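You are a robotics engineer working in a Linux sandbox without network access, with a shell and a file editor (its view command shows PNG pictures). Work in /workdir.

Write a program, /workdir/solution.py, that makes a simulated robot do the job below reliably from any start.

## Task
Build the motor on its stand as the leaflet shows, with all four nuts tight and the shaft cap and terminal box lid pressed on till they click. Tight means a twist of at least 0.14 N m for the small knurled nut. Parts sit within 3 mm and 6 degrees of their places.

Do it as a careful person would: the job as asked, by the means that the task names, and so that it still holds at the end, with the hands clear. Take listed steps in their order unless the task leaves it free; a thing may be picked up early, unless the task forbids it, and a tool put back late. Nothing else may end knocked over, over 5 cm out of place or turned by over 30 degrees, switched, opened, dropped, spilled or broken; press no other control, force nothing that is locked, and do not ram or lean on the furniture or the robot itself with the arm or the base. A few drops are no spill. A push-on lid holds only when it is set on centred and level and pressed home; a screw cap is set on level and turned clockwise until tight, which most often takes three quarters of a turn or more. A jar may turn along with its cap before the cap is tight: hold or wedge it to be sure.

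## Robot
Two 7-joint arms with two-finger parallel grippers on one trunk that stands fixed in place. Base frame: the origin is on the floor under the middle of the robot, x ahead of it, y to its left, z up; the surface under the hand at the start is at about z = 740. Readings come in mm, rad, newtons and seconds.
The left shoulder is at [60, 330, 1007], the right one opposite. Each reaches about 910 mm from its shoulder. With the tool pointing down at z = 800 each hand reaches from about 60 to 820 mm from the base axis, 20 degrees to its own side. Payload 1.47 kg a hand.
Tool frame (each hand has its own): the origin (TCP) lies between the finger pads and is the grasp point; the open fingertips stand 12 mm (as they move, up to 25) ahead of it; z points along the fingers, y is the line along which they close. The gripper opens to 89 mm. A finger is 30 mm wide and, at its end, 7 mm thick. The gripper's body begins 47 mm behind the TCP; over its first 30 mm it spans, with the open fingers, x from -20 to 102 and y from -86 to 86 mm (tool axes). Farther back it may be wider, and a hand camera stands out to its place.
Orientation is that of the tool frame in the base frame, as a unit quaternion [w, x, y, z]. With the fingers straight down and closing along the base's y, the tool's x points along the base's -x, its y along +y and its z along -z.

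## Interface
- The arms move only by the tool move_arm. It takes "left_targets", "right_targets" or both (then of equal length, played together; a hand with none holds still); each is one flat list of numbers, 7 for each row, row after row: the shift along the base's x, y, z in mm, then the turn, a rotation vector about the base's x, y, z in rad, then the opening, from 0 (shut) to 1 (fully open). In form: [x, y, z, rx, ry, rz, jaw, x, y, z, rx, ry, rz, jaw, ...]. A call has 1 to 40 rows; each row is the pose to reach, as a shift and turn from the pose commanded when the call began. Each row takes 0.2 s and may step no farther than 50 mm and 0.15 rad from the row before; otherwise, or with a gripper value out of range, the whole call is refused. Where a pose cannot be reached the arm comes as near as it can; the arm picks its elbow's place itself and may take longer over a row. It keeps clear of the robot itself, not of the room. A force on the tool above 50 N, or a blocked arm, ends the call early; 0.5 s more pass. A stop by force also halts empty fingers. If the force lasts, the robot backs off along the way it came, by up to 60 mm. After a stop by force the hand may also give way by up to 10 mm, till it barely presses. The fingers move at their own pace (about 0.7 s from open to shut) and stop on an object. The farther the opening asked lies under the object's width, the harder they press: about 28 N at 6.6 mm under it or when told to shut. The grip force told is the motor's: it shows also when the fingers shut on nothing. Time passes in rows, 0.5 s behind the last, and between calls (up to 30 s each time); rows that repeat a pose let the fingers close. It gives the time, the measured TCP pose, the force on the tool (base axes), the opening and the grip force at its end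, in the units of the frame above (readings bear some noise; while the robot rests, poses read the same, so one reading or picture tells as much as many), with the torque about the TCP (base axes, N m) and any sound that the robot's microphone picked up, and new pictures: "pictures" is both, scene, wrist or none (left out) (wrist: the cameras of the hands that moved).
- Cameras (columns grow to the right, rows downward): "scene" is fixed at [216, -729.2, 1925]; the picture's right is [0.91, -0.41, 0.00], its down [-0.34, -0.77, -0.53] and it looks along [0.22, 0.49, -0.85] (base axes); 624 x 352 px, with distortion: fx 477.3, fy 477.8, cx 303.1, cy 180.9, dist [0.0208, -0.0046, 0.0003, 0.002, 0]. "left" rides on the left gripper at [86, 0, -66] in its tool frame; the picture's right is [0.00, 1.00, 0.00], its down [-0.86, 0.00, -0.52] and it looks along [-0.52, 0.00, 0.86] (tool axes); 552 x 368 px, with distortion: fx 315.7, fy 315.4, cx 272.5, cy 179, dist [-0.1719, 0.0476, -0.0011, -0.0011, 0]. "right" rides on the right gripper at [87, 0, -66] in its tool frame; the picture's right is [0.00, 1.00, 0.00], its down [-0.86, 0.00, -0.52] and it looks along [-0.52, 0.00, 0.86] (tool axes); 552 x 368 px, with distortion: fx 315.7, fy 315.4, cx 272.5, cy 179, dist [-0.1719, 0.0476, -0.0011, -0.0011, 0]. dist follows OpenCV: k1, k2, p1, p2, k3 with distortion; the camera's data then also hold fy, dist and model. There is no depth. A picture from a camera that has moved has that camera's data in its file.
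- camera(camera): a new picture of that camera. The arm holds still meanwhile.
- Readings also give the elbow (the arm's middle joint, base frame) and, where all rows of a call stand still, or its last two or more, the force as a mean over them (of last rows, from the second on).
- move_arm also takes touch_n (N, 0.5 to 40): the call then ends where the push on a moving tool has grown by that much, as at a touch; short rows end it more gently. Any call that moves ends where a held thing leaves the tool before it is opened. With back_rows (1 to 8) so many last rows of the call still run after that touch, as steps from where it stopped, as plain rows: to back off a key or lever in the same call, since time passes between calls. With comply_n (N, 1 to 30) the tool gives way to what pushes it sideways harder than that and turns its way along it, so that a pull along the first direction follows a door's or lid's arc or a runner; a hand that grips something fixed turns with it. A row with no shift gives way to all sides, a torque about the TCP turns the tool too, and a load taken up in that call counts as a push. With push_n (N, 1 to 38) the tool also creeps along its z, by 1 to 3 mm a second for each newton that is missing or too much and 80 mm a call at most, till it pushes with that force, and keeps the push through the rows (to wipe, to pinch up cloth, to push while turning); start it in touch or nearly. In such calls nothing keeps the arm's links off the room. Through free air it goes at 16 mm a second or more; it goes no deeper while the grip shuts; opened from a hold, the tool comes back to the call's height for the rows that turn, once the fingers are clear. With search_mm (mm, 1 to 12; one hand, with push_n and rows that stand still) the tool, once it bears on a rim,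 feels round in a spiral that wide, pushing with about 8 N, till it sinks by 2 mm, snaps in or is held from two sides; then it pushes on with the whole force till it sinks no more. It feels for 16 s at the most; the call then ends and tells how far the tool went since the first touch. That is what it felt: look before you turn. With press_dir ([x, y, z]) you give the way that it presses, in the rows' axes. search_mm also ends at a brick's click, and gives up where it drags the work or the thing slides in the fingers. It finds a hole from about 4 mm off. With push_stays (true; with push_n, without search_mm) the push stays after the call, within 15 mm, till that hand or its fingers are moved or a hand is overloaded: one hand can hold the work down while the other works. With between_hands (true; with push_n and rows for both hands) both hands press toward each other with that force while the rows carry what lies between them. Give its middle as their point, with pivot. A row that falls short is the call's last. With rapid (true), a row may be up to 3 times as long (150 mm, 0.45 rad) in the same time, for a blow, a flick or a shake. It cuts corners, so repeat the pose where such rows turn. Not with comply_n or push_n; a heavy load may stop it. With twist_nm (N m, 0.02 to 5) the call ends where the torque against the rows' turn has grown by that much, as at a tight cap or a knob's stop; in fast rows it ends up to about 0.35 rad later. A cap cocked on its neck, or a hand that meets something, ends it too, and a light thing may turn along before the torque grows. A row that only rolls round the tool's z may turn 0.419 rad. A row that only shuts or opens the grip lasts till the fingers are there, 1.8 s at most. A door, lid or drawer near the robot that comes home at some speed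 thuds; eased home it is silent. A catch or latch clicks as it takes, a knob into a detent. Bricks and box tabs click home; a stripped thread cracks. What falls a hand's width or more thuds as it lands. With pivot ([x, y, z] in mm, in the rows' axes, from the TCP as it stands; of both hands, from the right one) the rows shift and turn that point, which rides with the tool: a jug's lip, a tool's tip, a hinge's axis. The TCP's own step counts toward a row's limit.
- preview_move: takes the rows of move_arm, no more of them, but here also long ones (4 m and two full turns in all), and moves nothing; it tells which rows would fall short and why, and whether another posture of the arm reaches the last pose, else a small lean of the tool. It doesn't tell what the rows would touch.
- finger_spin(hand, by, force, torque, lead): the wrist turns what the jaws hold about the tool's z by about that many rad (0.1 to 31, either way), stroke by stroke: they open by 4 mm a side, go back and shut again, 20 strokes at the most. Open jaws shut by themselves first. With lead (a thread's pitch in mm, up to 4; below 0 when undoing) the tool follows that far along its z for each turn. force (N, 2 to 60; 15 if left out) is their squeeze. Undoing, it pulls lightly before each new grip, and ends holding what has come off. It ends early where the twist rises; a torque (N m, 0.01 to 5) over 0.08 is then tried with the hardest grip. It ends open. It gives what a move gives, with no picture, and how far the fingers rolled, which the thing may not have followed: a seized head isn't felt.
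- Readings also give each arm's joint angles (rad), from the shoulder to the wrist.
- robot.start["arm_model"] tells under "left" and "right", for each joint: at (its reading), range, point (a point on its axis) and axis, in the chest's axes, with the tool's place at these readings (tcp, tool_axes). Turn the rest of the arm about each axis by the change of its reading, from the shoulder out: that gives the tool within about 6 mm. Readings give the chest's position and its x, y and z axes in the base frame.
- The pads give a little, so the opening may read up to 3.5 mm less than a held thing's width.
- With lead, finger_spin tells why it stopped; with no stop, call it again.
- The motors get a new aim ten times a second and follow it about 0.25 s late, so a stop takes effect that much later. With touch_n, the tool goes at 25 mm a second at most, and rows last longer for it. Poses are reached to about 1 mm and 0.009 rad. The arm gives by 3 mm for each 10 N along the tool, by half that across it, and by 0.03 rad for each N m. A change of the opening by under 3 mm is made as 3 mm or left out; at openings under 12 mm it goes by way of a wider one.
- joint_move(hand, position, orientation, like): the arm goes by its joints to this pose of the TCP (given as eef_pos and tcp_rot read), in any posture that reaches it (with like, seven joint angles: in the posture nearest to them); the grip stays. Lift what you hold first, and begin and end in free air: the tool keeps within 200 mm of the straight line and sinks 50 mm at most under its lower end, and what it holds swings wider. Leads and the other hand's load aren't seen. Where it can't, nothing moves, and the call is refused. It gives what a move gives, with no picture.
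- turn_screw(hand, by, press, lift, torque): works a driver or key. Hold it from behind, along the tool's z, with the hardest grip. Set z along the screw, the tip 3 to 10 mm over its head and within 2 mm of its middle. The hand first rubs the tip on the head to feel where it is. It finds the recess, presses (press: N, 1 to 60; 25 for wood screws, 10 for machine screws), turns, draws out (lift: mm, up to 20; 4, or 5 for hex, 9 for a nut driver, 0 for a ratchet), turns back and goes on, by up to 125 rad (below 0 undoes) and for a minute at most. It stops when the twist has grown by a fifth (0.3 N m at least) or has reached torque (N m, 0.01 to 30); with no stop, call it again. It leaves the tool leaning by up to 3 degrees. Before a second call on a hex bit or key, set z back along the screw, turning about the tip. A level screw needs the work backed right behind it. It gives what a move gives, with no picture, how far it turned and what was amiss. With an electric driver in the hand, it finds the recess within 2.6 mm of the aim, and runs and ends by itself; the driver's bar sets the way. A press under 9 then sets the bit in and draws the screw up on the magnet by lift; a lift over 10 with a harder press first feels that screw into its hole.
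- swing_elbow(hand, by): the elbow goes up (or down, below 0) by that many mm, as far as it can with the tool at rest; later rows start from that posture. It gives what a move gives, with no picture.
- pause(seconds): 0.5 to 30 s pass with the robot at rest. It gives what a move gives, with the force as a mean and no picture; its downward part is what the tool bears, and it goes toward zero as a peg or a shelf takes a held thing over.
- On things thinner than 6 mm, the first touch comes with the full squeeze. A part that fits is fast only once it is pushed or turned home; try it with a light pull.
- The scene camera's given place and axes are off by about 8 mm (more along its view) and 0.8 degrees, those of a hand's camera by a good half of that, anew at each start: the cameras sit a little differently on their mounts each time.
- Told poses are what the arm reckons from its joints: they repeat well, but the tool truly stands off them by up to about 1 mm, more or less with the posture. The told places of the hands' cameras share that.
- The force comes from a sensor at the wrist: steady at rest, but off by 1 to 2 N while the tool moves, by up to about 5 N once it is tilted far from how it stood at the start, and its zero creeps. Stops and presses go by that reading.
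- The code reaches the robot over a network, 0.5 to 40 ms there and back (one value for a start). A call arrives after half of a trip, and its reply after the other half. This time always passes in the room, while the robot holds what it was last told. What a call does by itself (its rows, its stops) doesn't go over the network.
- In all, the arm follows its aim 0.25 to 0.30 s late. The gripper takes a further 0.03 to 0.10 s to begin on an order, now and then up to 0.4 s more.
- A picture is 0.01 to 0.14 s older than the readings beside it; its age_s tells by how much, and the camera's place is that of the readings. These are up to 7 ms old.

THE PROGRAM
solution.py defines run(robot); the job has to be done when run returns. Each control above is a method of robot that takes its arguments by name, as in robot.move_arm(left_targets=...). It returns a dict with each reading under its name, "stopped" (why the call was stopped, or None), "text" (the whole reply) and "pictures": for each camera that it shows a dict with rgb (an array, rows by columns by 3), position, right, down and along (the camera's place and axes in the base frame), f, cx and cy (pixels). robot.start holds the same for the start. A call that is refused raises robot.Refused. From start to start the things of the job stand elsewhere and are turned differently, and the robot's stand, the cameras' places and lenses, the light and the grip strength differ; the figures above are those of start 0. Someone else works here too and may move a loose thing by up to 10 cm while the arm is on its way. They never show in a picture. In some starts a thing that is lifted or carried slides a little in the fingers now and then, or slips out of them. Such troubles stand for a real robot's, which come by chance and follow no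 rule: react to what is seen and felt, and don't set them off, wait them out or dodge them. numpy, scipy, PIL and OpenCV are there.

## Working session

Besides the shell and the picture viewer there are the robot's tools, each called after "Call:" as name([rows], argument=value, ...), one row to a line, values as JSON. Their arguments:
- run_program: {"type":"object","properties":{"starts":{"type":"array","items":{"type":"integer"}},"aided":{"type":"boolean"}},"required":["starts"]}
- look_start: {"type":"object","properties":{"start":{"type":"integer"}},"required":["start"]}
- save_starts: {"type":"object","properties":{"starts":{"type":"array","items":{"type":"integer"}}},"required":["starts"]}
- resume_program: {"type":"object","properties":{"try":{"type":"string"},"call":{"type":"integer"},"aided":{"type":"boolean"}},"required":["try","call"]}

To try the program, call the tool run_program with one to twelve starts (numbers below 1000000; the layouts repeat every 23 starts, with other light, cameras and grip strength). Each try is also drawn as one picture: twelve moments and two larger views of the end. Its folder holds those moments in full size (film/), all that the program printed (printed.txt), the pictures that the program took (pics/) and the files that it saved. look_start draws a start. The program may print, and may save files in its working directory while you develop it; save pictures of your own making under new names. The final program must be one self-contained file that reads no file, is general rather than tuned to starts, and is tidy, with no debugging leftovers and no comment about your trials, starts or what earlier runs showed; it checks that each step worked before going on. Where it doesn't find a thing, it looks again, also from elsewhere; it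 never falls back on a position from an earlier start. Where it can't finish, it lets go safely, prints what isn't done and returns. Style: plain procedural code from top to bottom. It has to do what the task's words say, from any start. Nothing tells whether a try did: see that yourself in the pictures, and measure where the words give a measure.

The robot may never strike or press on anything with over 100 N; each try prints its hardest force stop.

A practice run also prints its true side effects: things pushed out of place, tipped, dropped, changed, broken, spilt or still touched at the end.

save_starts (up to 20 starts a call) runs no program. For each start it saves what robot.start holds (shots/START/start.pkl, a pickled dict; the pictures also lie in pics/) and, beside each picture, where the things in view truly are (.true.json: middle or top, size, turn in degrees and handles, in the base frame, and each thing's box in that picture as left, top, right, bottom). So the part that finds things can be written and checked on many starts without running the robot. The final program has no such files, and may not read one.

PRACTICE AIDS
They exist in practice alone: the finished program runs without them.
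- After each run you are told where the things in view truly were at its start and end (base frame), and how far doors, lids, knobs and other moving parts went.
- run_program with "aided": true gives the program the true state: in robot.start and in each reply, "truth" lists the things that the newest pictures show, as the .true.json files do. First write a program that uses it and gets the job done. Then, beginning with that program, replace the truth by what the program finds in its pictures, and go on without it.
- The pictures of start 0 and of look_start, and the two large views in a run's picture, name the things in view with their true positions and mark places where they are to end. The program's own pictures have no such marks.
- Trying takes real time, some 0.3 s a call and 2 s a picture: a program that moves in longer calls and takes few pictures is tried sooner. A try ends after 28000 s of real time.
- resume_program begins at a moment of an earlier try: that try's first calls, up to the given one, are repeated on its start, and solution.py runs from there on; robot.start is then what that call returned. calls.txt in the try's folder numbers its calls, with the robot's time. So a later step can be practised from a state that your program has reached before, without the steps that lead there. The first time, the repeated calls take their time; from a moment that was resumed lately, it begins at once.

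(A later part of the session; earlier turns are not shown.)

```bash
cd /workdir/src; cat 30_motion.py 40_vision.py
```

```text
# ---------------------------------------------------------------- moving the hands

FULL_GAP = 88.8
REACH = 636.0
OVERHEAD = 215.0
STROKE = 296.0
SIDE = {"left": 1, "right": -1}
PARKED = {name: (400.0, 420.0 * side, 1060.0) for name, side in SIDE.items()}
CAMERA_PLACE = np.array([86.45, 0.0, -66.3])
CAMERA_AXES = Rotation.from_matrix([[0, -0.856, -0.517], [1, 0, 0], [0, -0.517, 0.856]]).as_matrix()

state = {}
hands = {}


class Trouble(Exception):
    """A step didn't work out."""


def tip_reach(gap):
    """How far the fingertips stand ahead of the TCP: they swing on 55 mm links."""
    return np.sqrt(55.0 ** 2 - (gap / 2 - 9.0) ** 2) - 30.0


def shoulder(name):
    return np.array([60.0, 330.0 * SIDE[name], 1007.0])


def bearing(name, place):
    return heading(place - shoulder(name))


def wrist_yaw(name, place, yaw):
    """The same heading, counted so that the arm's last joint stays in its range."""
    middle = bearing(name, place) + 184 * SIDE[name]
    return middle + wrap(yaw - middle)


def stretch(name, place, yaw, pitch):
    """How far from the shoulder this pose puts the wrist."""
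    along = tool_axes(yaw, pitch)[:, 2]
    way = place - 247 * along - shoulder(name)
    return np.linalg.norm(way - 76 * unit(way - (way @ along) * along))


def strain(name, place, yaw, pitch):
    """0 for a pose that the arm takes with ease; grows as it is too far, too far across, or too much turned."""
    turned = abs(yaw - bearing(name, place) - 184 * SIDE[name])
    return (max(0, stretch(name, place, yaw, pitch) - REACH) + max(0, -SIDE[name] * place[1] - 240)
            + max(0, turned - 162) / 3)


def within_reach(name, place, yaw, pitch):
    """The place, drawn in toward the shoulder as far as the arm's reach asks."""
    inward = unit((shoulder(name) - place) * (1, 1, 0))
    for _ in range(3):
        place = place + inward * max(0, stretch(name, place, yaw, pitch) - REACH - 4)
    return place


def read(reply):
    """Takes over a reply's readings. The told aim is kept unless the hand has left it."""
    state["fast"] |= "snap" in reply["text"] or "click" in reply["text"]
    for name, hand in hands.items():
        if name + "_eef_pos" not in reply:
            continue
        w, x, y, z = reply[name + "_tcp_rot"]
        hand["R"] = Rotation.from_quat([x, y, z, w]).as_matrix()
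        hand["told"] = np.array(reply[name + "_eef_pos"], float)
        hand["p"] = hand["told"] + hand["offset"]
        hand["gap"] = reply[name + "_finger_gap"]
        hand["force"] = np.array(reply[name + "_force"], float)
        hand["joints"] = np.array(reply[name + "_joint angles"], float)
        if np.linalg.norm(turn_vector(hand["R"] @ hand["aim"].T)) > 0.014:
            hand["aim"] = hand["R"]
            rough = bearing(name, hand["p"]) + SIDE[name] * (180 + np.degrees(hand["joints"][6]))
            hand["yaw"] = rough + wrap(heading(-hand["R"][:, 0]) - rough)
            hand["pitch"] = np.degrees(np.arcsin(-hand["R"][2, 0]))
    return reply


def call(control, **arguments):
    return read(getattr(state["robot"], control)(**arguments))


def move(name, way=(), gap=None, step=40.0, rest=0, **options):
    """Moves through the poses (place, yaw, pitch) of way; rest rows stand still at the end."""
    hand = hands[name]
    if gap is not None:
        hand["jaw"] = float(np.clip(gap / FULL_GAP, 0, 1))
    poses, last = [], np.r_[hand["p"], hand["yaw"], hand["pitch"]]
    for place, yaw, pitch in way:
        goal = np.r_[hand["p"] + np.round(place - hand["p"]), yaw, pitch]
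        count = max(np.linalg.norm((goal - last)[:3]) / step, np.linalg.norm((goal - last)[3:]) / 7.5, 1)
        poses += list(np.linspace(last, goal, int(np.ceil(count)) + 1)[1:])
        last = goal
    poses += [last] * (rest if way else max(rest, 1))
    origin = hand["p"]
    while poses:
        count = min(40, sum(abs(pose[3] - hand["yaw"]) + abs(pose[4] - hand["pitch"]) < 170 for pose in poses[:40]))
        batch, poses = poses[:count], poses[count:]
        rows = [np.r_[pose[:3] - origin, turn_vector(tool_axes(*pose[3:]) @ hand["aim"].T) * bool(way), hand["jaw"]]
                for pose in batch]
        origin = batch[-1][:3]
        if way:
            hand.update(yaw=batch[-1][3], pitch=batch[-1][4], aim=tool_axes(*batch[-1][3:]))
        reply = call("move_arm", **{name + "_targets": np.concatenate(rows).tolist()}, **options)
        if reply["stopped"] or np.linalg.norm(hand["p"] - origin) > 25:
            break
    return reply


def shift(name, by, **options):
    hand = hands[name]
    return move(name, [(hand["p"] + by, hand["yaw"], hand["pitch"])], **options)


def roll(name, angle, before=None, after=None, **options):
    """Turns the hand about its own axis, with the fingers set to a gap before and after."""
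    hand = hands[name]
    rows = []
    if before is not None:
        hand["jaw"] = before / FULL_GAP
        rows.append([0.0] * 6 + [hand["jaw"]])
    for part in np.linspace(0, angle, int(np.ceil(abs(angle) / 23.5)) + 1)[1:]:
        rows.append([0.0] * 3 + turn_vector(rz(part)).tolist() + [hand["jaw"]])
    if after is not None:
        hand["jaw"] = after / FULL_GAP
        rows.append(rows[-1][:6] + [hand["jaw"]])
    hand.update(yaw=hand["yaw"] + angle, aim=rz(angle) @ hand["aim"])
    return call("move_arm", **{name + "_targets": sum(rows, [])}, **options)


def held_pose(name):
    hand = hands[name]
    return compose((hand["p"], hand["R"]), hand["held"])


def check_hold(name, reply):
    """Notices a part that has left the fingers."""
    hand = hands[name]
    if hand["held"] and ("left the" in (reply["stopped"] or "") or reply[name + "_gripper_force"] < 1.5
                         or hand["gap"] < PARTS[hand["kind"]].width - 5):
        release(name)
        raise Trouble("the %s slipped out of the fingers" % hand["kind"])


def release(name):
    """Notes where the held part has left the hand."""
    state["released"] = name, held_pose(name)[0]
    hands[name]["held"] = None


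def route(name, place, yaw, pitch, pace):
    """Poses on the way to a pose, over all that stands between: high for an empty hand, low for a full one."""
    hand = hands[name]
    start = np.r_[hand["p"], hand["yaw"] - bearing(name, hand["p"]), hand["pitch"]]
    end = np.r_[place, yaw - bearing(name, place), pitch]
    swing = np.linalg.norm(end[3:] - start[3:])
    if apart(start, end) < 16 and swing < 12:
        return []
    poses = np.linspace(start, end, int(max(apart(start, end) / pace, swing / 6.5)) + 2)
    poses[:, 3] += [bearing(name, pose[:3]) for pose in poses]
    if hand["held"]:
        heights = ndimage.maximum_filter1d(carrying_heights(name, poses), 3)
        poses[:, 2] = np.minimum(np.maximum.accumulate(heights), np.maximum.accumulate(heights[::-1])[::-1])
    else:
        poses[:, 2] = np.maximum(poses[:, 2], TABLE + OVERHEAD)
    return [(within_reach(name, pose[:3], *pose[3:]), *pose[3:]) for pose in poses]


def travel(name, place, yaw, pitch, gap=None, within=8.0):
    pace = 25.0 if hands[name]["held"] else 44.0
    reply = move(name, route(name, place, yaw, pitch, pace) + [(place, yaw, pitch)], gap, step=pace + 3, rest=1)
    check_hold(name, reply)
    if np.linalg.norm(hands[name]["p"] - place) + abs(hands[name]["yaw"] - yaw) > within:
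        raise Trouble("the %s hand didn't get to where it was sent" % name)


def settle(name, place, yaw, pitch):
    """Corrects the hand's pose until it is as near as the arm's steps allow."""
    for attempt in range(4):
        if attempt and abs(place - hands[name]["p"])[:2].max() < 0.55:
            break
        check_hold(name, move(name, [(place, yaw, pitch)], step=20, rest=1))


def rise(name, by):
    hand = hands[name]
    place = within_reach(name, hand["p"] + (0, 0, by), hand["yaw"], hand["pitch"])
    check_hold(name, move(name, [(place, hand["yaw"], hand["pitch"])], step=15, rest=1))


def unwind(name):
    """Brings an arm, with its hand high up, to its side and back to its easy posture."""
    x, y, z, w = Rotation.from_matrix(tool_axes(50.0 * SIDE[name], 0)).as_quat()
    try:
        call("joint_move", hand=name, position=list(PARKED[name]), orientation=[w, x, y, z],
             like=[0.25, -0.3, 0, 2.1, 0, 1.3, -2.5])
    except state["robot"].Refused:
        pass


def park(name):
    hand, place = hands[name], np.array(PARKED[name])
    if np.linalg.norm(hand["p"] - place) > 15:
        turned = np.clip(hand["yaw"] - bearing(name, hand["p"]), -320, 320)
        travel(name, place, bearing(name, place) + turned, 0, within=np.inf)


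def make_room(name):
    """Parks the other hand, and unwinds an arm whose joints have crept toward their ends."""
    for other, hand in hands.items():
        wound = abs(hand["joints"][[0, 2, 4]]).max() > 1.9 and not hand["held"]
        if other != name or wound:
            park(other)
        if wound:
            unwind(other)


# ---------------------------------------------------------------- pictures and model fitting

def make_view(picture, name):
    """A picture with its camera; a hand camera's view also holds the pose of the tool."""
    axes = Rotation.from_matrix(np.transpose([picture[key] for key in ("right", "down", "along")])).as_matrix()
    view = dict(name=name, told=(np.array(picture["position"], float), axes), rgb=picture["rgb"],
                image=cv2.GaussianBlur(picture["rgb"].astype(np.float32), (0, 0), 0.6),
                lens=np.array([picture["f"], picture.get("fy", picture["f"]), picture["cx"], picture["cy"]]),
                dist=np.array(picture.get("dist", np.zeros(5)), float))
    if name in hands:
        hand = hands[name]
        view.update(tool=compose(view["told"], invert((CAMERA_PLACE, CAMERA_AXES))), gap=hand["gap"])
        hand["offset"] = view["tool"][0] - hand["told"]
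        hand["p"] = view["tool"][0]
    return view


def snap(name):
    return make_view(state["robot"].camera(camera=name)["pictures"][name], name)


def camera_of(view):
    if view["name"] not in hands:
        return view["told"]
    return compose(view["told"], hands[view["name"]]["mount"])


def project(view, points):
    """Pixels of points; those out of sight get far-off pixels."""
    place, axes = camera_of(view)
    c = (points - place) @ axes
    depth = np.maximum(c[..., 2], 1e-3)
    x, y = c[..., 0] / depth, c[..., 1] / depth
    r = np.minimum(x * x + y * y, 2.0)
    k1, k2, p1, p2, k3 = view["dist"]
    g = 1 + r * (k1 + r * (k2 + r * k3))
    xy = np.stack([x * g + 2 * p1 * x * y + p2 * (r + 2 * x * x), y * g + p1 * (r + 2 * y * y) + 2 * p2 * x * y], -1)
    return np.clip(xy * view["lens"][:2] + view["lens"][2:], -3000, 3000)


def in_picture(view, pixels, border=3):
    height, width = view["rgb"].shape[:2]
    return ((pixels >= border) & (pixels < (width - border - 1, height - border - 1))).all(-1)


def sample(image, pixels):
    grid = pixels.reshape(len(pixels), -1, 2).astype(np.float32)
    found = cv2.remap(image, grid, None, cv2.INTER_LINEAR, borderMode=cv2.BORDER_REPLICATE)
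    return found.reshape(pixels.shape[:-1] + image.shape[2:])


def finger_model(gap, margin=0.0):
    tip, inner = tip_reach(gap), gap / 2 - margin
    solids = []
    for width, low, high in ((7, -70, tip), (15, -70, tip - 17), (32, -70, tip - 38)):
        for a, b in ((inner, inner + width + 2 * margin), (-inner - width - 2 * margin, -inner)):
            solids.append(box(-16 - margin, 16 + margin, a, b, low, high + margin, ""))
    return solids


def edges_in(view, model, pose, others=()):
    """The model's edge points that the view shows, with their pixels and picture normals."""
    eye = camera_of(view)[0]
    points, tangents = outline(model, (eye - pose[0]) @ pose[1])
    points, tangents = points @ pose[1].T + pose[0], tangents @ pose[1].T
    pixels = project(view, points)
    shown = in_picture(view, pixels) & ~hidden(model, pose, points, eye)
    for other, other_pose in others:
        shown &= ~hidden(other, other_pose, points, eye)
    if "tool" in view:
        shown &= ~hidden(finger_model(view["gap"], 1.2), view["tool"], points, eye)
    along = unit(project(view, points[shown] + 0.1 * tangents[shown]) - pixels[shown])
    return points[shown], pixels[shown], along[:, ::-1] * (1, -1)


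def search(view, model, pose, moves, frame=np.eye(3), pivot=0.0, others=(), blur=1.0):
    """Tries shifts and turns (mm, degrees, in frame) of a model; gives the pose that meets most edges."""
    points, _, normals = edges_in(view, model, pose, others)
    if len(points) < 12:
        return pose
    every = len(points) // 300 + 1
    centre, normals = pose[0] + pivot * pose[1][:, 2], normals[::every]
    shifts, turns = moves[:, :3] @ frame.T, turn(np.radians(moves[:, 3:]) @ frame.T)
    pixels = project(view, (points[::every] - centre) @ turns.transpose(0, 2, 1) + (centre + shifts)[:, None])
    smooth = cv2.GaussianBlur(view["image"], (0, 0), blur)
    change = sum(sample(np.gradient(smooth, axis=1 - k), pixels) * normals[:, k, None] for k in (0, 1))
    change = np.linalg.norm(change, axis=2)
    best = (change / (change + 4)).mean(1).argmax()
    return centre + shifts[best] + turns[best] @ (pose[0] - centre), turns[best] @ pose[1]


def edge_profiles(view, pixels, normals, reach):
    """Colour change along each normal, in half pixels from -reach to reach."""
    steps = np.arange(-reach - 0.5, reach + 0.51, 0.5)
    line = pixels[:, None] + normals[:, None] * steps[:, None]
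    side = 0.8 * (normals[:, ::-1] * (1, -1))[:, None]
    colours = (sample(view["image"], line + side) + sample(view["image"], line - side)) / 2
    return steps[1:-1], np.linalg.norm(colours[:, 2:] - colours[:, :-2], axis=2)


def match_edges(view, points, pixels, normals, reach):
    """For each edge point: how far off the picture's edge lies, its weight, and pixels per mm."""
    steps, change = edge_profiles(view, pixels, normals, reach + 0.5)
    peak = (change[:, 1:-1] >= change[:, :-2]) & (change[:, 1:-1] > change[:, 2:])
    merit = np.sqrt(change[:, 1:-1]) * peak * np.exp(-(steps[1:-1] / reach) ** 2)
    best, row = merit.argmax(1) + 1, np.arange(len(points))
    a, b, c = change[row, best - 1], change[row, best], change[row, best + 1]
    off = steps[best] + np.clip(0.25 * (a - c) / np.minimum(a - 2 * b + c, -1e-6), -0.25, 0.25)
    weight = np.clip((b - 2.5) / 10, 0, 1) * (merit.max(1) > 0)
    slope = np.stack([((project(view, points + 0.1 * e) - pixels) * normals).sum(1) * 10 for e in np.eye(3)], 1)
    return off, weight, slope


def robust_step(jacobian, off, weight, reach, drift):
    """Least squares with outliers weighted down; each unknown has a prior of 1 about -drift."""
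    step = np.zeros(jacobian.shape[1])
    for _ in range(8):
        w = weight / (1 + ((off - jacobian @ step) / (reach / 4)) ** 2)
        step = np.linalg.solve(jacobian.T @ (jacobian * w[:, None]) + 2 * np.eye(len(step)),
                               jacobian.T @ (w * off) - 2 * drift)
    return step


def fit(views, model, pose, spread, others=(), frame=np.eye(3), pivot=0.0, reaches=(4, 3, 2, 2, 1.5)):
    """Moves a model onto the edges in the views. spread: how far it may be off, in mm along and
    degrees about the axes of frame. Gives the pose and the share of its edges that were found."""
    spread = np.r_[spread[:3], np.radians(spread[3:])]
    drift, share = np.zeros(6), 0.0
    for reach in reaches:
        centre = pose[0] + pivot * pose[1][:, 2]
        rows = []
        for view in views:
            points, pixels, normals = edges_in(view, model, pose, others)
            if len(points):
                off, weight, slope = match_edges(view, points, pixels, normals, reach)
                rows.append(np.c_[slope @ frame, np.cross(points - centre, slope) @ frame, off, weight])
        if sum(map(len, rows)) < 12:
            return pose, 0.0
        rows = np.vstack(rows)
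        step = robust_step(rows[:, :6] * spread, rows[:, 6], rows[:, 7], reach, drift)
        drift += step
        share = np.mean(rows[:, 7] * (abs(rows[:, 6] - rows[:, :6] @ (step * spread)) < 0.8))
        R = turn(frame @ (step * spread)[3:])
        pose = centre + R @ (pose[0] - centre) + frame @ (step * spread)[:3], R @ pose[1]
    return pose, share


def calibrate(name, views, stand, stand_spread):
    """Fits how a hand's camera sits on its mount, and the stand's pose with it."""
    hand = hands[name]
    spread = np.r_[5, 5, 5, np.radians([0.6, 0.6, 0.6]), stand_spread, stand_spread, 0.05, np.radians(stand_spread / 2)]
    drift = np.r_[hand["mount"][0], turn_vector(hand["mount"][1]), 0, 0, 0, 0] / spread
    for reach in (20, 12, 6, 4, 3, 3, 2, 2, 1.5):
        rows = []
        for view in views:
            eye, axes = camera_of(view)
            points, pixels, normals = edges_in(view, MODEL["stand"], stand)
            if len(points) < 12:
                continue
            off, weight, slope = match_edges(view, points, pixels, normals, min(reach, 4))
            if reach > 4:
                steps, few = np.linspace(-reach, reach, 13), np.linspace(-reach, reach, 3)
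                moves = grid(steps, steps, 0.6 * few, [0], [0], few / 7)
                seen = compose(search(view, MODEL["stand"], stand, moves, axes, 55, blur=reach / 8), invert(stand))
                off = ((project(view, points @ seen[1].T + seen[0]) - pixels) * normals).sum(1)
                weight = np.ones(len(off))
            rows.append(np.c_[-slope @ view["told"][1], -np.cross(points - eye, slope) @ axes, slope,
                              np.cross(points - stand[0], slope)[:, 2], off, weight])
        rows = np.vstack(rows)
        step = robust_step(rows[:, :10] * spread, rows[:, 10], rows[:, 11], reach, drift)
        drift += step
        step *= spread
        hand["mount"] = hand["mount"][0] + step[:3], hand["mount"][1] @ turn(step[3:6])
        stand = stand[0] + step[6:9], turn([0, 0, step[9]]) @ stand[1]
    return stand, np.mean(rows[:, 11] * (abs(rows[:, 10]) < 0.8))
```

```bash
cd /workdir/src; cat 50_finding.py 60_survey.py
```

```text
# ---------------------------------------------------------------- finding things by their colours

# Ranges of log red/green, log blue/green and log green, each less that of the table.
COLOURS = {
    "table": ((-0.14, 0.12), (-0.11, 0.11), (-9, 9)),
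    "blue": ((-0.5, 0.12), (0.17, 0.7), (-9, 9)),
    "red": ((0.58, 9), (-0.25, 0.14), (-9, 9)),
    "brass": ((0.2, 0.58), (-9, -0.27), (-9, 9)),
    "wood": ((0.36, 0.6), (-0.42, -0.15), (-9, 9)),
    "dark": ((0.14, 0.38), (-0.06, 0.18), (-9, 0.2)),
    "white": ((0.17, 0.36), (-0.08, 0.1), (0.15, 9)),
    "grey": ((0.16, 0.36), (-0.06, 0.16), (-9, 9)),
    "steel": ((0.0, 0.38), (-0.04, 0.34), (-9, 0.2)),
    "shade": ((-9, 9), (-9, 9), (-9, -0.25)),
}

# How a part shows from above: rings (colour, height over its foot, radii), and the radius outside which the table shows.
LOOKS = {
    "stator": ([("red", 42, 26, 33), ("no red", 42, 0, 18)], 54),
    "shield": ([("blue", 25, 10, 38)], 54),
    "rotor": ([("grey", 67, 9, 19), ("wood", 41, 30, 38)], 58),
    "fan": ([("white", 6, 0, 36)], 41),
    "washer": ([("steel", 2, 10.5, 13.5), ("wood", -8, 17, 23)], 40),
    "lid": ([("dark", 15.5, 0, 20)], 33),
    "bearing": ([("red", 9, 8.5, 12), ("no red", 9, 0, 4.5)], 16),
    "capacitor": ([("white", 55, 0, 13), ("blue", 41, 14, 17)], 17),
    "nut": ([("brass", 21, 4.5, 9)], 12),
    "cap": ([("red", 15, 0, 7)], 11),
    "seal": ([("dark", 8, 6, 9.5)], 12),
    "spacer": ([("brass", 8, 6, 8), ("shade", 8, 0, 3)], 10),
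}


def colour_map(view, colour):
    """How well each pixel has this colour, from 0 to 1."""
    if colour.startswith("no "):
        return 1 - colour_map(view, colour[3:])
    if colour not in view:
        red, green, blue = cv2.split(np.log(cv2.GaussianBlur(view["image"], (0, 0), 0.6) + 12))
        tones = np.dstack([red - green, blue - green, green])
        hand = hands[view["name"]]
        if "table tone" not in hand:
            hand["table tone"] = np.median(tones[(red - green < -0.15) & (blue - green < 0.15)], axis=0)
        low, high = np.transpose(COLOURS[colour]) + hand["table tone"]
        inside = np.minimum(tones - low, high - tones) / (0.06, 0.06, 0.2)
        view[colour] = np.clip(0.5 + inside.min(2), 0, 1).astype(np.float32)
    return view[colour]


def clear_of_fingers(view):
    """1 for the pixels in which no finger shows."""
    mask = np.ones(view["rgb"].shape[:2], np.float32)
    for _, _, size in finger_model(view["gap"], 3.0):
        corners = grid(size[0:2], size[2:4], (-35, size[5])) @ view["tool"][1].T + view["tool"][0]
        cv2.fillConvexPoly(mask, cv2.convexHull(project(view, corners).astype(np.int32)), 0)
    return mask


def seen_at(view, image, points):
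    """An image's values at points in the room, and whether the view shows each point."""
    pixels = project(view, points)
    return sample(image, pixels), in_picture(view, pixels) * sample(clear_of_fingers(view), pixels)


def plan_points(centre, half_sizes, step):
    """A level grid of points about centre, as rows by columns by 3."""
    x, y = (np.arange(-half, half + 0.1, step) for half in half_sizes)
    return (grid(x, y, [0]) + (centre[0], centre[1], TABLE)).reshape(len(x), len(y), 3)


def plan_of(views, colour, points):
    """How well the points have this colour, as a mean over the views; steep and near ones count more."""
    total, weights = 0.0, 1e-9
    for view in views:
        value, shown = seen_at(view, colour_map(view, colour), points)
        ray = camera_of(view)[0] - points
        weight = shown * 1e4 * ray[..., 2] ** 4 / np.sum(ray * ray, axis=-1) ** 3
        total, weights = total + weight * value, weights + weight
    return total / weights


def seen_free(views, points, margin=1):
    """How surely points lie in free air: some view shows the bare table behind them."""
    free = 0.0
    for view in views:
        table = cv2.erode(colour_map(view, "table"), np.ones((2 * margin + 1,) * 2, np.uint8))
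        value, shown = seen_at(view, table, points)
        free = np.maximum(free, value * shown)
    return free


def mean_under(plan, mask):
    return cv2.filter2D(plan.astype(np.float32), -1, mask.astype(np.float32) / mask.sum())


def radii(size, step):
    """A square of cells, each with its distance from the middle."""
    return apart(plan_points((0, 0), [step * np.ceil(size / step)] * 2, step), 0)


def peaks_of(score, points, least, cells):
    """(score, point) for each best place within so many cells, the best first."""
    peaks = (score > least) & (score == ndimage.maximum_filter(score, int(cells)))
    return sorted(zip(score[peaks], points[peaks]), key=lambda peak: -peak[0])


def find_stand(views):
    """The stand's rough pose and how well it shows: a blue plate with a dark box and cup on it."""
    points = plan_points((570, 0), (380, 380), 4.0)
    blue = plan_of(views, "blue", points + (0, 0, 55))
    around = plan_points((0, 0), (132, 132), 4.0)
    best = 0.0, None
    for yaw in range(0, 360, 4):
        x, y, _ = np.moveaxis(around @ rz(yaw), -1, 0)
        plate, rim = (abs(x - 5) < 99) & (abs(y) < 46), (abs(x - 5) < 115) & (abs(y) < 62)
        dark = (abs(x - BOX_X) < 23) & (abs(y) < 23) | (np.hypot(x - CUP_X, y) < 18)
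        score = mean_under(blue, plate & ~dark) - mean_under(blue, rim & ~plate) / 2 - mean_under(blue, dark) / 3
        if score.max() > best[0]:
            best = score.max(), upright(*points.reshape(-1, 3)[score.argmax()], yaw)
    return best


def spots_of(views, kind, points, free):
    """The places among a level grid of points at which the views show such a part: (score, foot), best first.
    free tells at which of the points the bare table shows."""
    rings, clear = LOOKS[kind]
    step = points[0, 1, 1] - points[0, 0, 1]
    radius = radii(clear + 6, step)
    feet = points + (0, 0, SUPPORT.get(kind, (None, 0))[1])
    _, height, inner, outer = rings[0]
    score = mean_under(1 - seen_free(views, feet + (0, 0, height / 2)), (radius >= inner) & (radius <= outer))
    score *= mean_under(free, (radius > clear + 1) & (radius < clear + 6))
    for colour, height, inner, outer in rings:
        score *= mean_under(plan_of(views, colour, feet + (0, 0, height)), (radius >= inner) & (radius <= outer))
    return peaks_of(score, feet, 0.05, 2 * clear / step)


def tilt_of(pose):
    """0 for a part on its foot, 90 on its side, 180 on its head."""
    return 90 * round(lean_of(pose[1]) / 90)


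def middle_of(kind, pose):
    return pose[0] + pose[1][:, 2] * PARTS[kind].height / 2


def half_height(kind, tilt):
    return max(size[3] for _, _, size in MODEL[kind]) if tilt == 90 else PARTS[kind].height / 2


def spot_under(kind, pose):
    """The point of the surface under a part's middle."""
    return middle_of(kind, pose) - (0, 0, half_height(kind, tilt_of(pose)))


def resting(kind, spot, tilt, yaw):
    """The pose of a part that rests on spot; on its side, its top points along yaw."""
    axes = rz(yaw) @ turn([0, np.radians(tilt), 0])
    return spot + (0, 0, half_height(kind, tilt)) - axes[:, 2] * PARTS[kind].height / 2, axes


def on_support(kind, pose):
    return kind in SUPPORT and abs(pose[0][2] - TABLE - SUPPORT[kind][1]) < 0.5


def with_all_edges(model):
    return [(shape, "tbijs", size) for shape, _, size in model]


def loose_model(kind, pose):
    """A loose part's model, with its support if it is on one."""
    if on_support(kind, pose):
        return MODEL[kind] + MODEL[SUPPORT[kind][0]]
    return with_all_edges(MODEL[kind]) if tilt_of(pose) else MODEL[kind]


def colour_share(view, kind, pose):
    """How well the view has the colour of a part's top at this pose, from 0 to 1."""
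    colour, height, inner, outer = LOOKS[kind][0][0]
    angles = np.linspace(0, 2 * np.pi, 48)
    ring = np.c_[np.cos(angles), np.sin(angles), 0 * angles] * (0.3 * inner + 0.7 * outer)
    ring[:, 2] = height - 3 * bool(tilt_of(pose))
    value, shown = seen_at(view, colour_map(view, colour), ring @ pose[1].T + pose[0])
    return (value * shown).sum() / max(shown.sum(), 10)


def slide_to_fit(view, model, pose, within, turns, pivot):
    """Fits a model that may be shifted on its level by up to within mm, and if it turns, by 15 degrees."""
    scale = view["lens"][0] / np.linalg.norm(camera_of(view)[0] - pose[0])
    for size, angle in ((within, 15), (within / 5, 3)):
        steps, yaws = np.linspace(-size, size, 15), np.linspace(-angle, angle, 7) if turns else [0]
        moves = grid(steps, steps, [0], [0], [0], yaws)
        pose = search(view, model, pose, moves, pivot=pivot, blur=max(0.7, scale * size / 14))
    return fit([view], model, pose, (2, 2, 0, 0, 0, 2 * turns), pivot=pivot, reaches=(3, 2, 1.5))


def locate(view, kind, pose, within, any_yaw=False):
    """Fits a loose part up to within mm from pose. Gives its pose and how well it fits, from 0 to 1."""
    on_rest = kind == "washer" and on_support(kind, pose)
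    period = 90 if kind in SQUARE else 180 if on_rest else 0
    turns, pivot = bool(period) or tilt_of(pose) == 90, PARTS[kind].height / 2
    results = []
    for yaw in range(0, period if period and any_yaw else 1, 30):
        found, share = slide_to_fit(view, loose_model(kind, pose), (pose[0], rz(yaw) @ pose[1]), within, turns, pivot)
        if on_rest:
            found = slide_to_fit(view, MODEL[kind], found, 7, False, pivot)[0]
        results.append((found, share * (0.3 + 0.7 * colour_share(view, kind, found))))
    return max(results, key=lambda result: result[1])


def identify(view, kind, spot, within, expected=None):
    """Fits a part near spot in each way that it can rest; the expected pose has a head start."""
    poses = [resting(kind, spot, tilt, yaw) for tilt in (0, *PARTS[kind].tilts)
             for yaw in range(0, 360 if tilt == 90 else 1, 30)]
    best = max((locate(view, kind, pose, within, True) for pose in poses), key=lambda result: result[1])
    if expected:
        usual = locate(view, kind, expected, within)
        if usual[1] > best[1] - 0.06:
            return usual
    return best


def best_views(views, kind, foot):
    """The views that show most of a part at this place, and from nearest, first."""
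    points = grid(*[(-PARTS[kind].radius - 8, 0, PARTS[kind].radius + 8)] * 2, [PARTS[kind].height / 2]) + foot

    def merit(view):
        ray = camera_of(view)[0] - foot
        return seen_at(view, view["image"], points)[1].mean() ** 3 * ray[2] / (ray @ ray)

    return sorted(views, key=merit, reverse=True)


# ---------------------------------------------------------------- looking over the table

CELL = 4.0
WHOLE_TABLE = (540, 0), (360, 580)

# Places beside the stand to look at: ahead and to the hand's side of it, the hand's turn against the arm, its pitch.
SURVEYS = [[(-60, 220, 150, -15), (120, 230, 30, -10), (0, 380, 30, -20)],
           [(-180, 60, 200, -25), (-110, 320, 110, -20), (40, 400, 70, -15), (160, 60, 50, -10), (100, 220, 25, -5)]]


def look_at(name, target, distance, turned, pitch):
    """A view of target from about this distance, turn against the arm and pitch, as far as the arm allows."""
    options = []
    for a, b in grid(range(20, 341, 10), range(-30, 26, 5)):
        yaw = bearing(name, target) + SIDE[name] * a
        place = target - tool_axes(yaw, b) @ (CAMERA_PLACE + CAMERA_AXES[:, 2] * distance)
        cost = abs(a - turned) + 3 * abs(b - pitch) + 60 * strain(name, place, yaw, b)
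        options.append((cost + 20 * max(0, TABLE + OVERHEAD - 10 - place[2]), tuple(place), yaw, b))
    _, place, yaw, pitch = min(options)
    gap = None if hands[name]["held"] else FULL_GAP
    make_room(name)
    travel(name, within_reach(name, np.array(place), yaw, pitch), yaw, pitch, gap, np.inf)
    return snap(name)


def meet_stand(name):
    """Finds the stand, if it isn't known yet, and calibrates this hand's camera on it. Gives the views taken."""
    far = []
    for x, y, least in ((570, 40, 0.58), (690, -60, 0.5), (470, -60, 0.3), (660, 120, 0.3)):
        hands[name]["mount"] = upright(0, 0, 0)
        far.append(look_at(name, np.array([x, y * SIDE[name], TABLE]), 450, 30, -12))
        score, stand = (1.0, state["stand"]) if "stand" in state else find_stand(far)
        if score < least:
            continue
        views = far + [look_at(name, stand[0] + (0, 0, 55), 240, turned, pitch)
                       for turned, pitch in ((30, -10), (100, 0), (180, 0), (260, 0))]
        for half_turn in (0, 180):
            hands[name]["mount"] = upright(0, 0, 0)
            found, share = calibrate(name, views, (stand[0], rz(half_turn) @ stand[1]), 2 if "stand" in state else 10)
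            if share > 0.5:
                state["stand"] = found
                return views
        state.pop("stand", None)
    raise Trouble("the stand wasn't found")


def placed_at(step, z=None):
    return compose(state["stand"], upright(step.x, step.y, step.seat if z is None else z))


def motor():
    """Models and poses of the parts that are built in so far."""
    return [(MODEL[step.kind], placed_at(step)) for step in STEPS[:state["done"]]]


def built_things():
    return motor() + [(MODEL["stand"], state["stand"])]


def loose_things(but=None):
    """Models and poses of the loose parts and the empty supports, but for one part with its own support."""
    things = [(loose_model(part["kind"], part["pose"]), part["pose"]) for part in state["parts"] if part is not but]
    return things + [thing for thing in state["supports"] if not but or np.linalg.norm(thing[1][0] - but["pose"][0]) > 8]


def cells_at(plan, points):
    """The values of a plan of the table under these points."""
    index = np.clip(np.rint((points - state["cells"][0, 0])[..., :2] / CELL).astype(int), 0, np.subtract(plan.shape, 1))
    return plan[index[..., 0], index[..., 1]]


def heights_of(things, margin):
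    """For each cell of the table's plan, how high these things reach there."""
    cells = state["cells"].reshape(-1, 3)
    heights = np.zeros(len(cells))
    for model, pose in things:
        near = np.flatnonzero(apart(cells, pose[0]) < 150 + margin)
        for solid in model:
            covered = near[hidden([solid], pose, cells[near] - (0, 0, 30), pose[0] + (0, 0, 1e6), -margin)]
            top = (outline(with_all_edges([solid]), (1e3, 0, 0))[0] @ pose[1][2]).max() + pose[0][2]
            heights[covered] = np.maximum(heights[covered], top - TABLE)
    return heights.reshape(state["cells"].shape[:2])


def map_table(views):
    """Maps how high all else on the table may reach: up to where some view shows the bare table behind.
    Above a hand's width, only the leaflet is left, and that leans back."""
    cells = state["cells"] = plan_points((560, 0), (440, 640), CELL)
    heights, solid = np.zeros(cells.shape[:2]), np.ones(cells.shape[:2], bool)
    for z in range(0, 280, 20):
        solid &= seen_free(views, cells + (0, 0, z), 0) < 0.4
        heights[solid] = z + 20
    heights[ndimage.binary_fill_holes(heights_of(loose_things() + built_things(), 14) > 0)] = 0
    heights = ndimage.grey_opening(heights, 3)
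    bare = ndimage.binary_opening(heights == 0, iterations=2)
    table = cv2.fillConvexPoly(np.zeros(bare.shape, np.uint8), cv2.convexHull(cv2.findNonZero(bare.astype(np.uint8))), 1)
    heights = np.minimum(heights, 90 + 2.5 * CELL * ndimage.distance_transform_edt(heights > 0))
    state.update(bare=bare, others=heights * ndimage.binary_erosion(table, iterations=3))


def is_clear(kind, foot):
    """Whether such a part would fit in here between the things that are known."""
    if (abs((foot - state["stand"][0]) @ state["stand"][1])[:2] < (106, 71)).all():
        return False
    return all(apart(foot, part["pose"][0]) > 0.8 * (PARTS[kind].radius + PARTS[part["kind"]].radius)
               for part in state["parts"])


def note_part(kind, pose):
    state["parts"].append(dict(kind=kind, pose=pose, missed=[]))


def forget_part(part):
    state["parts"] = [other for other in state["parts"] if other is not part]


def missing(kind):
    return sum(step.kind == kind for step in STEPS[state["done"]:]) - sum(part["kind"] == kind for part in state["parts"])


def add_parts(views, centre, half_sizes):
    """Adds to the known parts those that are missing and stand upright in the views."""
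    points = plan_points(centre, half_sizes, 2.0)
    free = seen_free(views, points, 0)
    for kind in filter(missing, LOOKS):
        found = []
        for score, foot in [spot for spot in spots_of(views, kind, points, free) if is_clear(kind, spot[1])][:missing(kind) + 2]:
            fits = [locate(view, kind, upright(*foot), 14, True) for view in best_views(views, kind, foot)[:2]]
            pose, quality = max(fits, key=lambda result: result[1])
            found.append((score * quality, quality, pose))
        for merit, quality, pose in sorted(found, key=lambda result: -result[0]):
            if missing(kind) and quality > 0.36 and merit > (0.08 if kind == "capacitor" else 0.18) and is_clear(kind, pose[0]):
                note_part(kind, pose)


def look_around(name, plan):
    return [look_at(name, state["stand"][0] + (x, y * SIDE[name], 0), 400, turned, pitch) for x, y, turned, pitch in plan]


def take_stock(views):
    add_parts(views, *WHOLE_TABLE)
    map_table(views)


def survey():
    """Finds the stand and the parts; where one is missing, looks again from elsewhere."""
    views = []
    for name in hands:
        views += meet_stand(name) + look_around(name, SURVEYS[0])
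    take_stock(views)
    if any(map(missing, PARTS)):
        take_stock(views + [view for name in hands for view in look_around(name, SURVEYS[1])])


def stray_spots(views, kind, centre, half_sizes):
    """Spots, on the table or on what stands there, with a part's colour that no known part explains."""
    points = plan_points(centre, half_sizes, 2.0)
    floor = ndimage.median_filter(heights_of(built_things() + state["supports"], 0), 3)
    points[..., 2] += cells_at(floor, points)
    size = min(half_height(kind, 90), PARTS[kind].radius)
    colour = plan_of(views, LOOKS[kind][0][0][0], points + (0, 0, min(size * 1.3, PARTS[kind].height)))
    score = mean_under(colour, radii(size, 2.0) <= size) * np.where(points[..., 2] > TABLE, 0.6, 1.0)
    score *= np.where(cells_at(state["bare"], points), 1.0, 0.4) / (1 + apart(points, (*centre[:2], 0)) / 600)
    known = [(loose_model(part["kind"], part["pose"]), part["pose"]) for part in state["parts"]]
    known += [thing for thing in motor() if thing[0] is MODEL[kind]]
    score[cells_at(heights_of(known, 4), points) > 0] = 0
    return [spot for _, spot in peaks_of(score, points, 0.08, 2 * size)]


def has_moved(views, part):
    """Whether views show a part's place, and none of them the part."""
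    top = part["pose"][0] + part["pose"][1][:, 2] * LOOKS[part["kind"]][0][0][1]
    views = [view for view in views if seen_at(view, view["image"], top[None])[1][0] > 0.9]
    return bool(views) and all(colour_share(view, part["kind"], part["pose"]) < 0.6 for view in views)


def review(views, kind, centre, half_sizes):
    """Finds anew the parts that have moved, and looks closely at whatever may be a fallen part of this kind."""
    moved = [part for part in state["parts"] if apart(part["pose"][0], (*centre[:2], 0)) < 150 and has_moved(views, part)]
    for part in moved:
        forget_part(part)
    add_parts(views, centre, half_sizes)
    for spot in stray_spots(views, kind, centre, half_sizes)[:4]:
        if missing(kind):
            name = min(hands, key=lambda name: apart(spot, shoulder(name)))
            pose, quality = identify(look_at(name, spot, 240, 40, -5), kind, spot, 14 + 40 * (kind == "rotor"))
            if quality > 0.4:
                note_part(kind, pose)
    for part in moved:
        if missing(part["kind"]):
            state["parts"].append(part)


def look_near(kind, place):
    name, target = min(hands, key=lambda name: apart(place, shoulder(name))), np.r_[place[:2], TABLE]
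    views = [look_at(name, target, 380, turned, pitch) for turned, pitch in ((40, -15), (170, -10))]
    review(views, kind, target, (190, 190))


def look_everywhere(kind):
    review([view for name in hands for plan in SURVEYS for view in look_around(name, plan)], kind, *WHOLE_TABLE)
```

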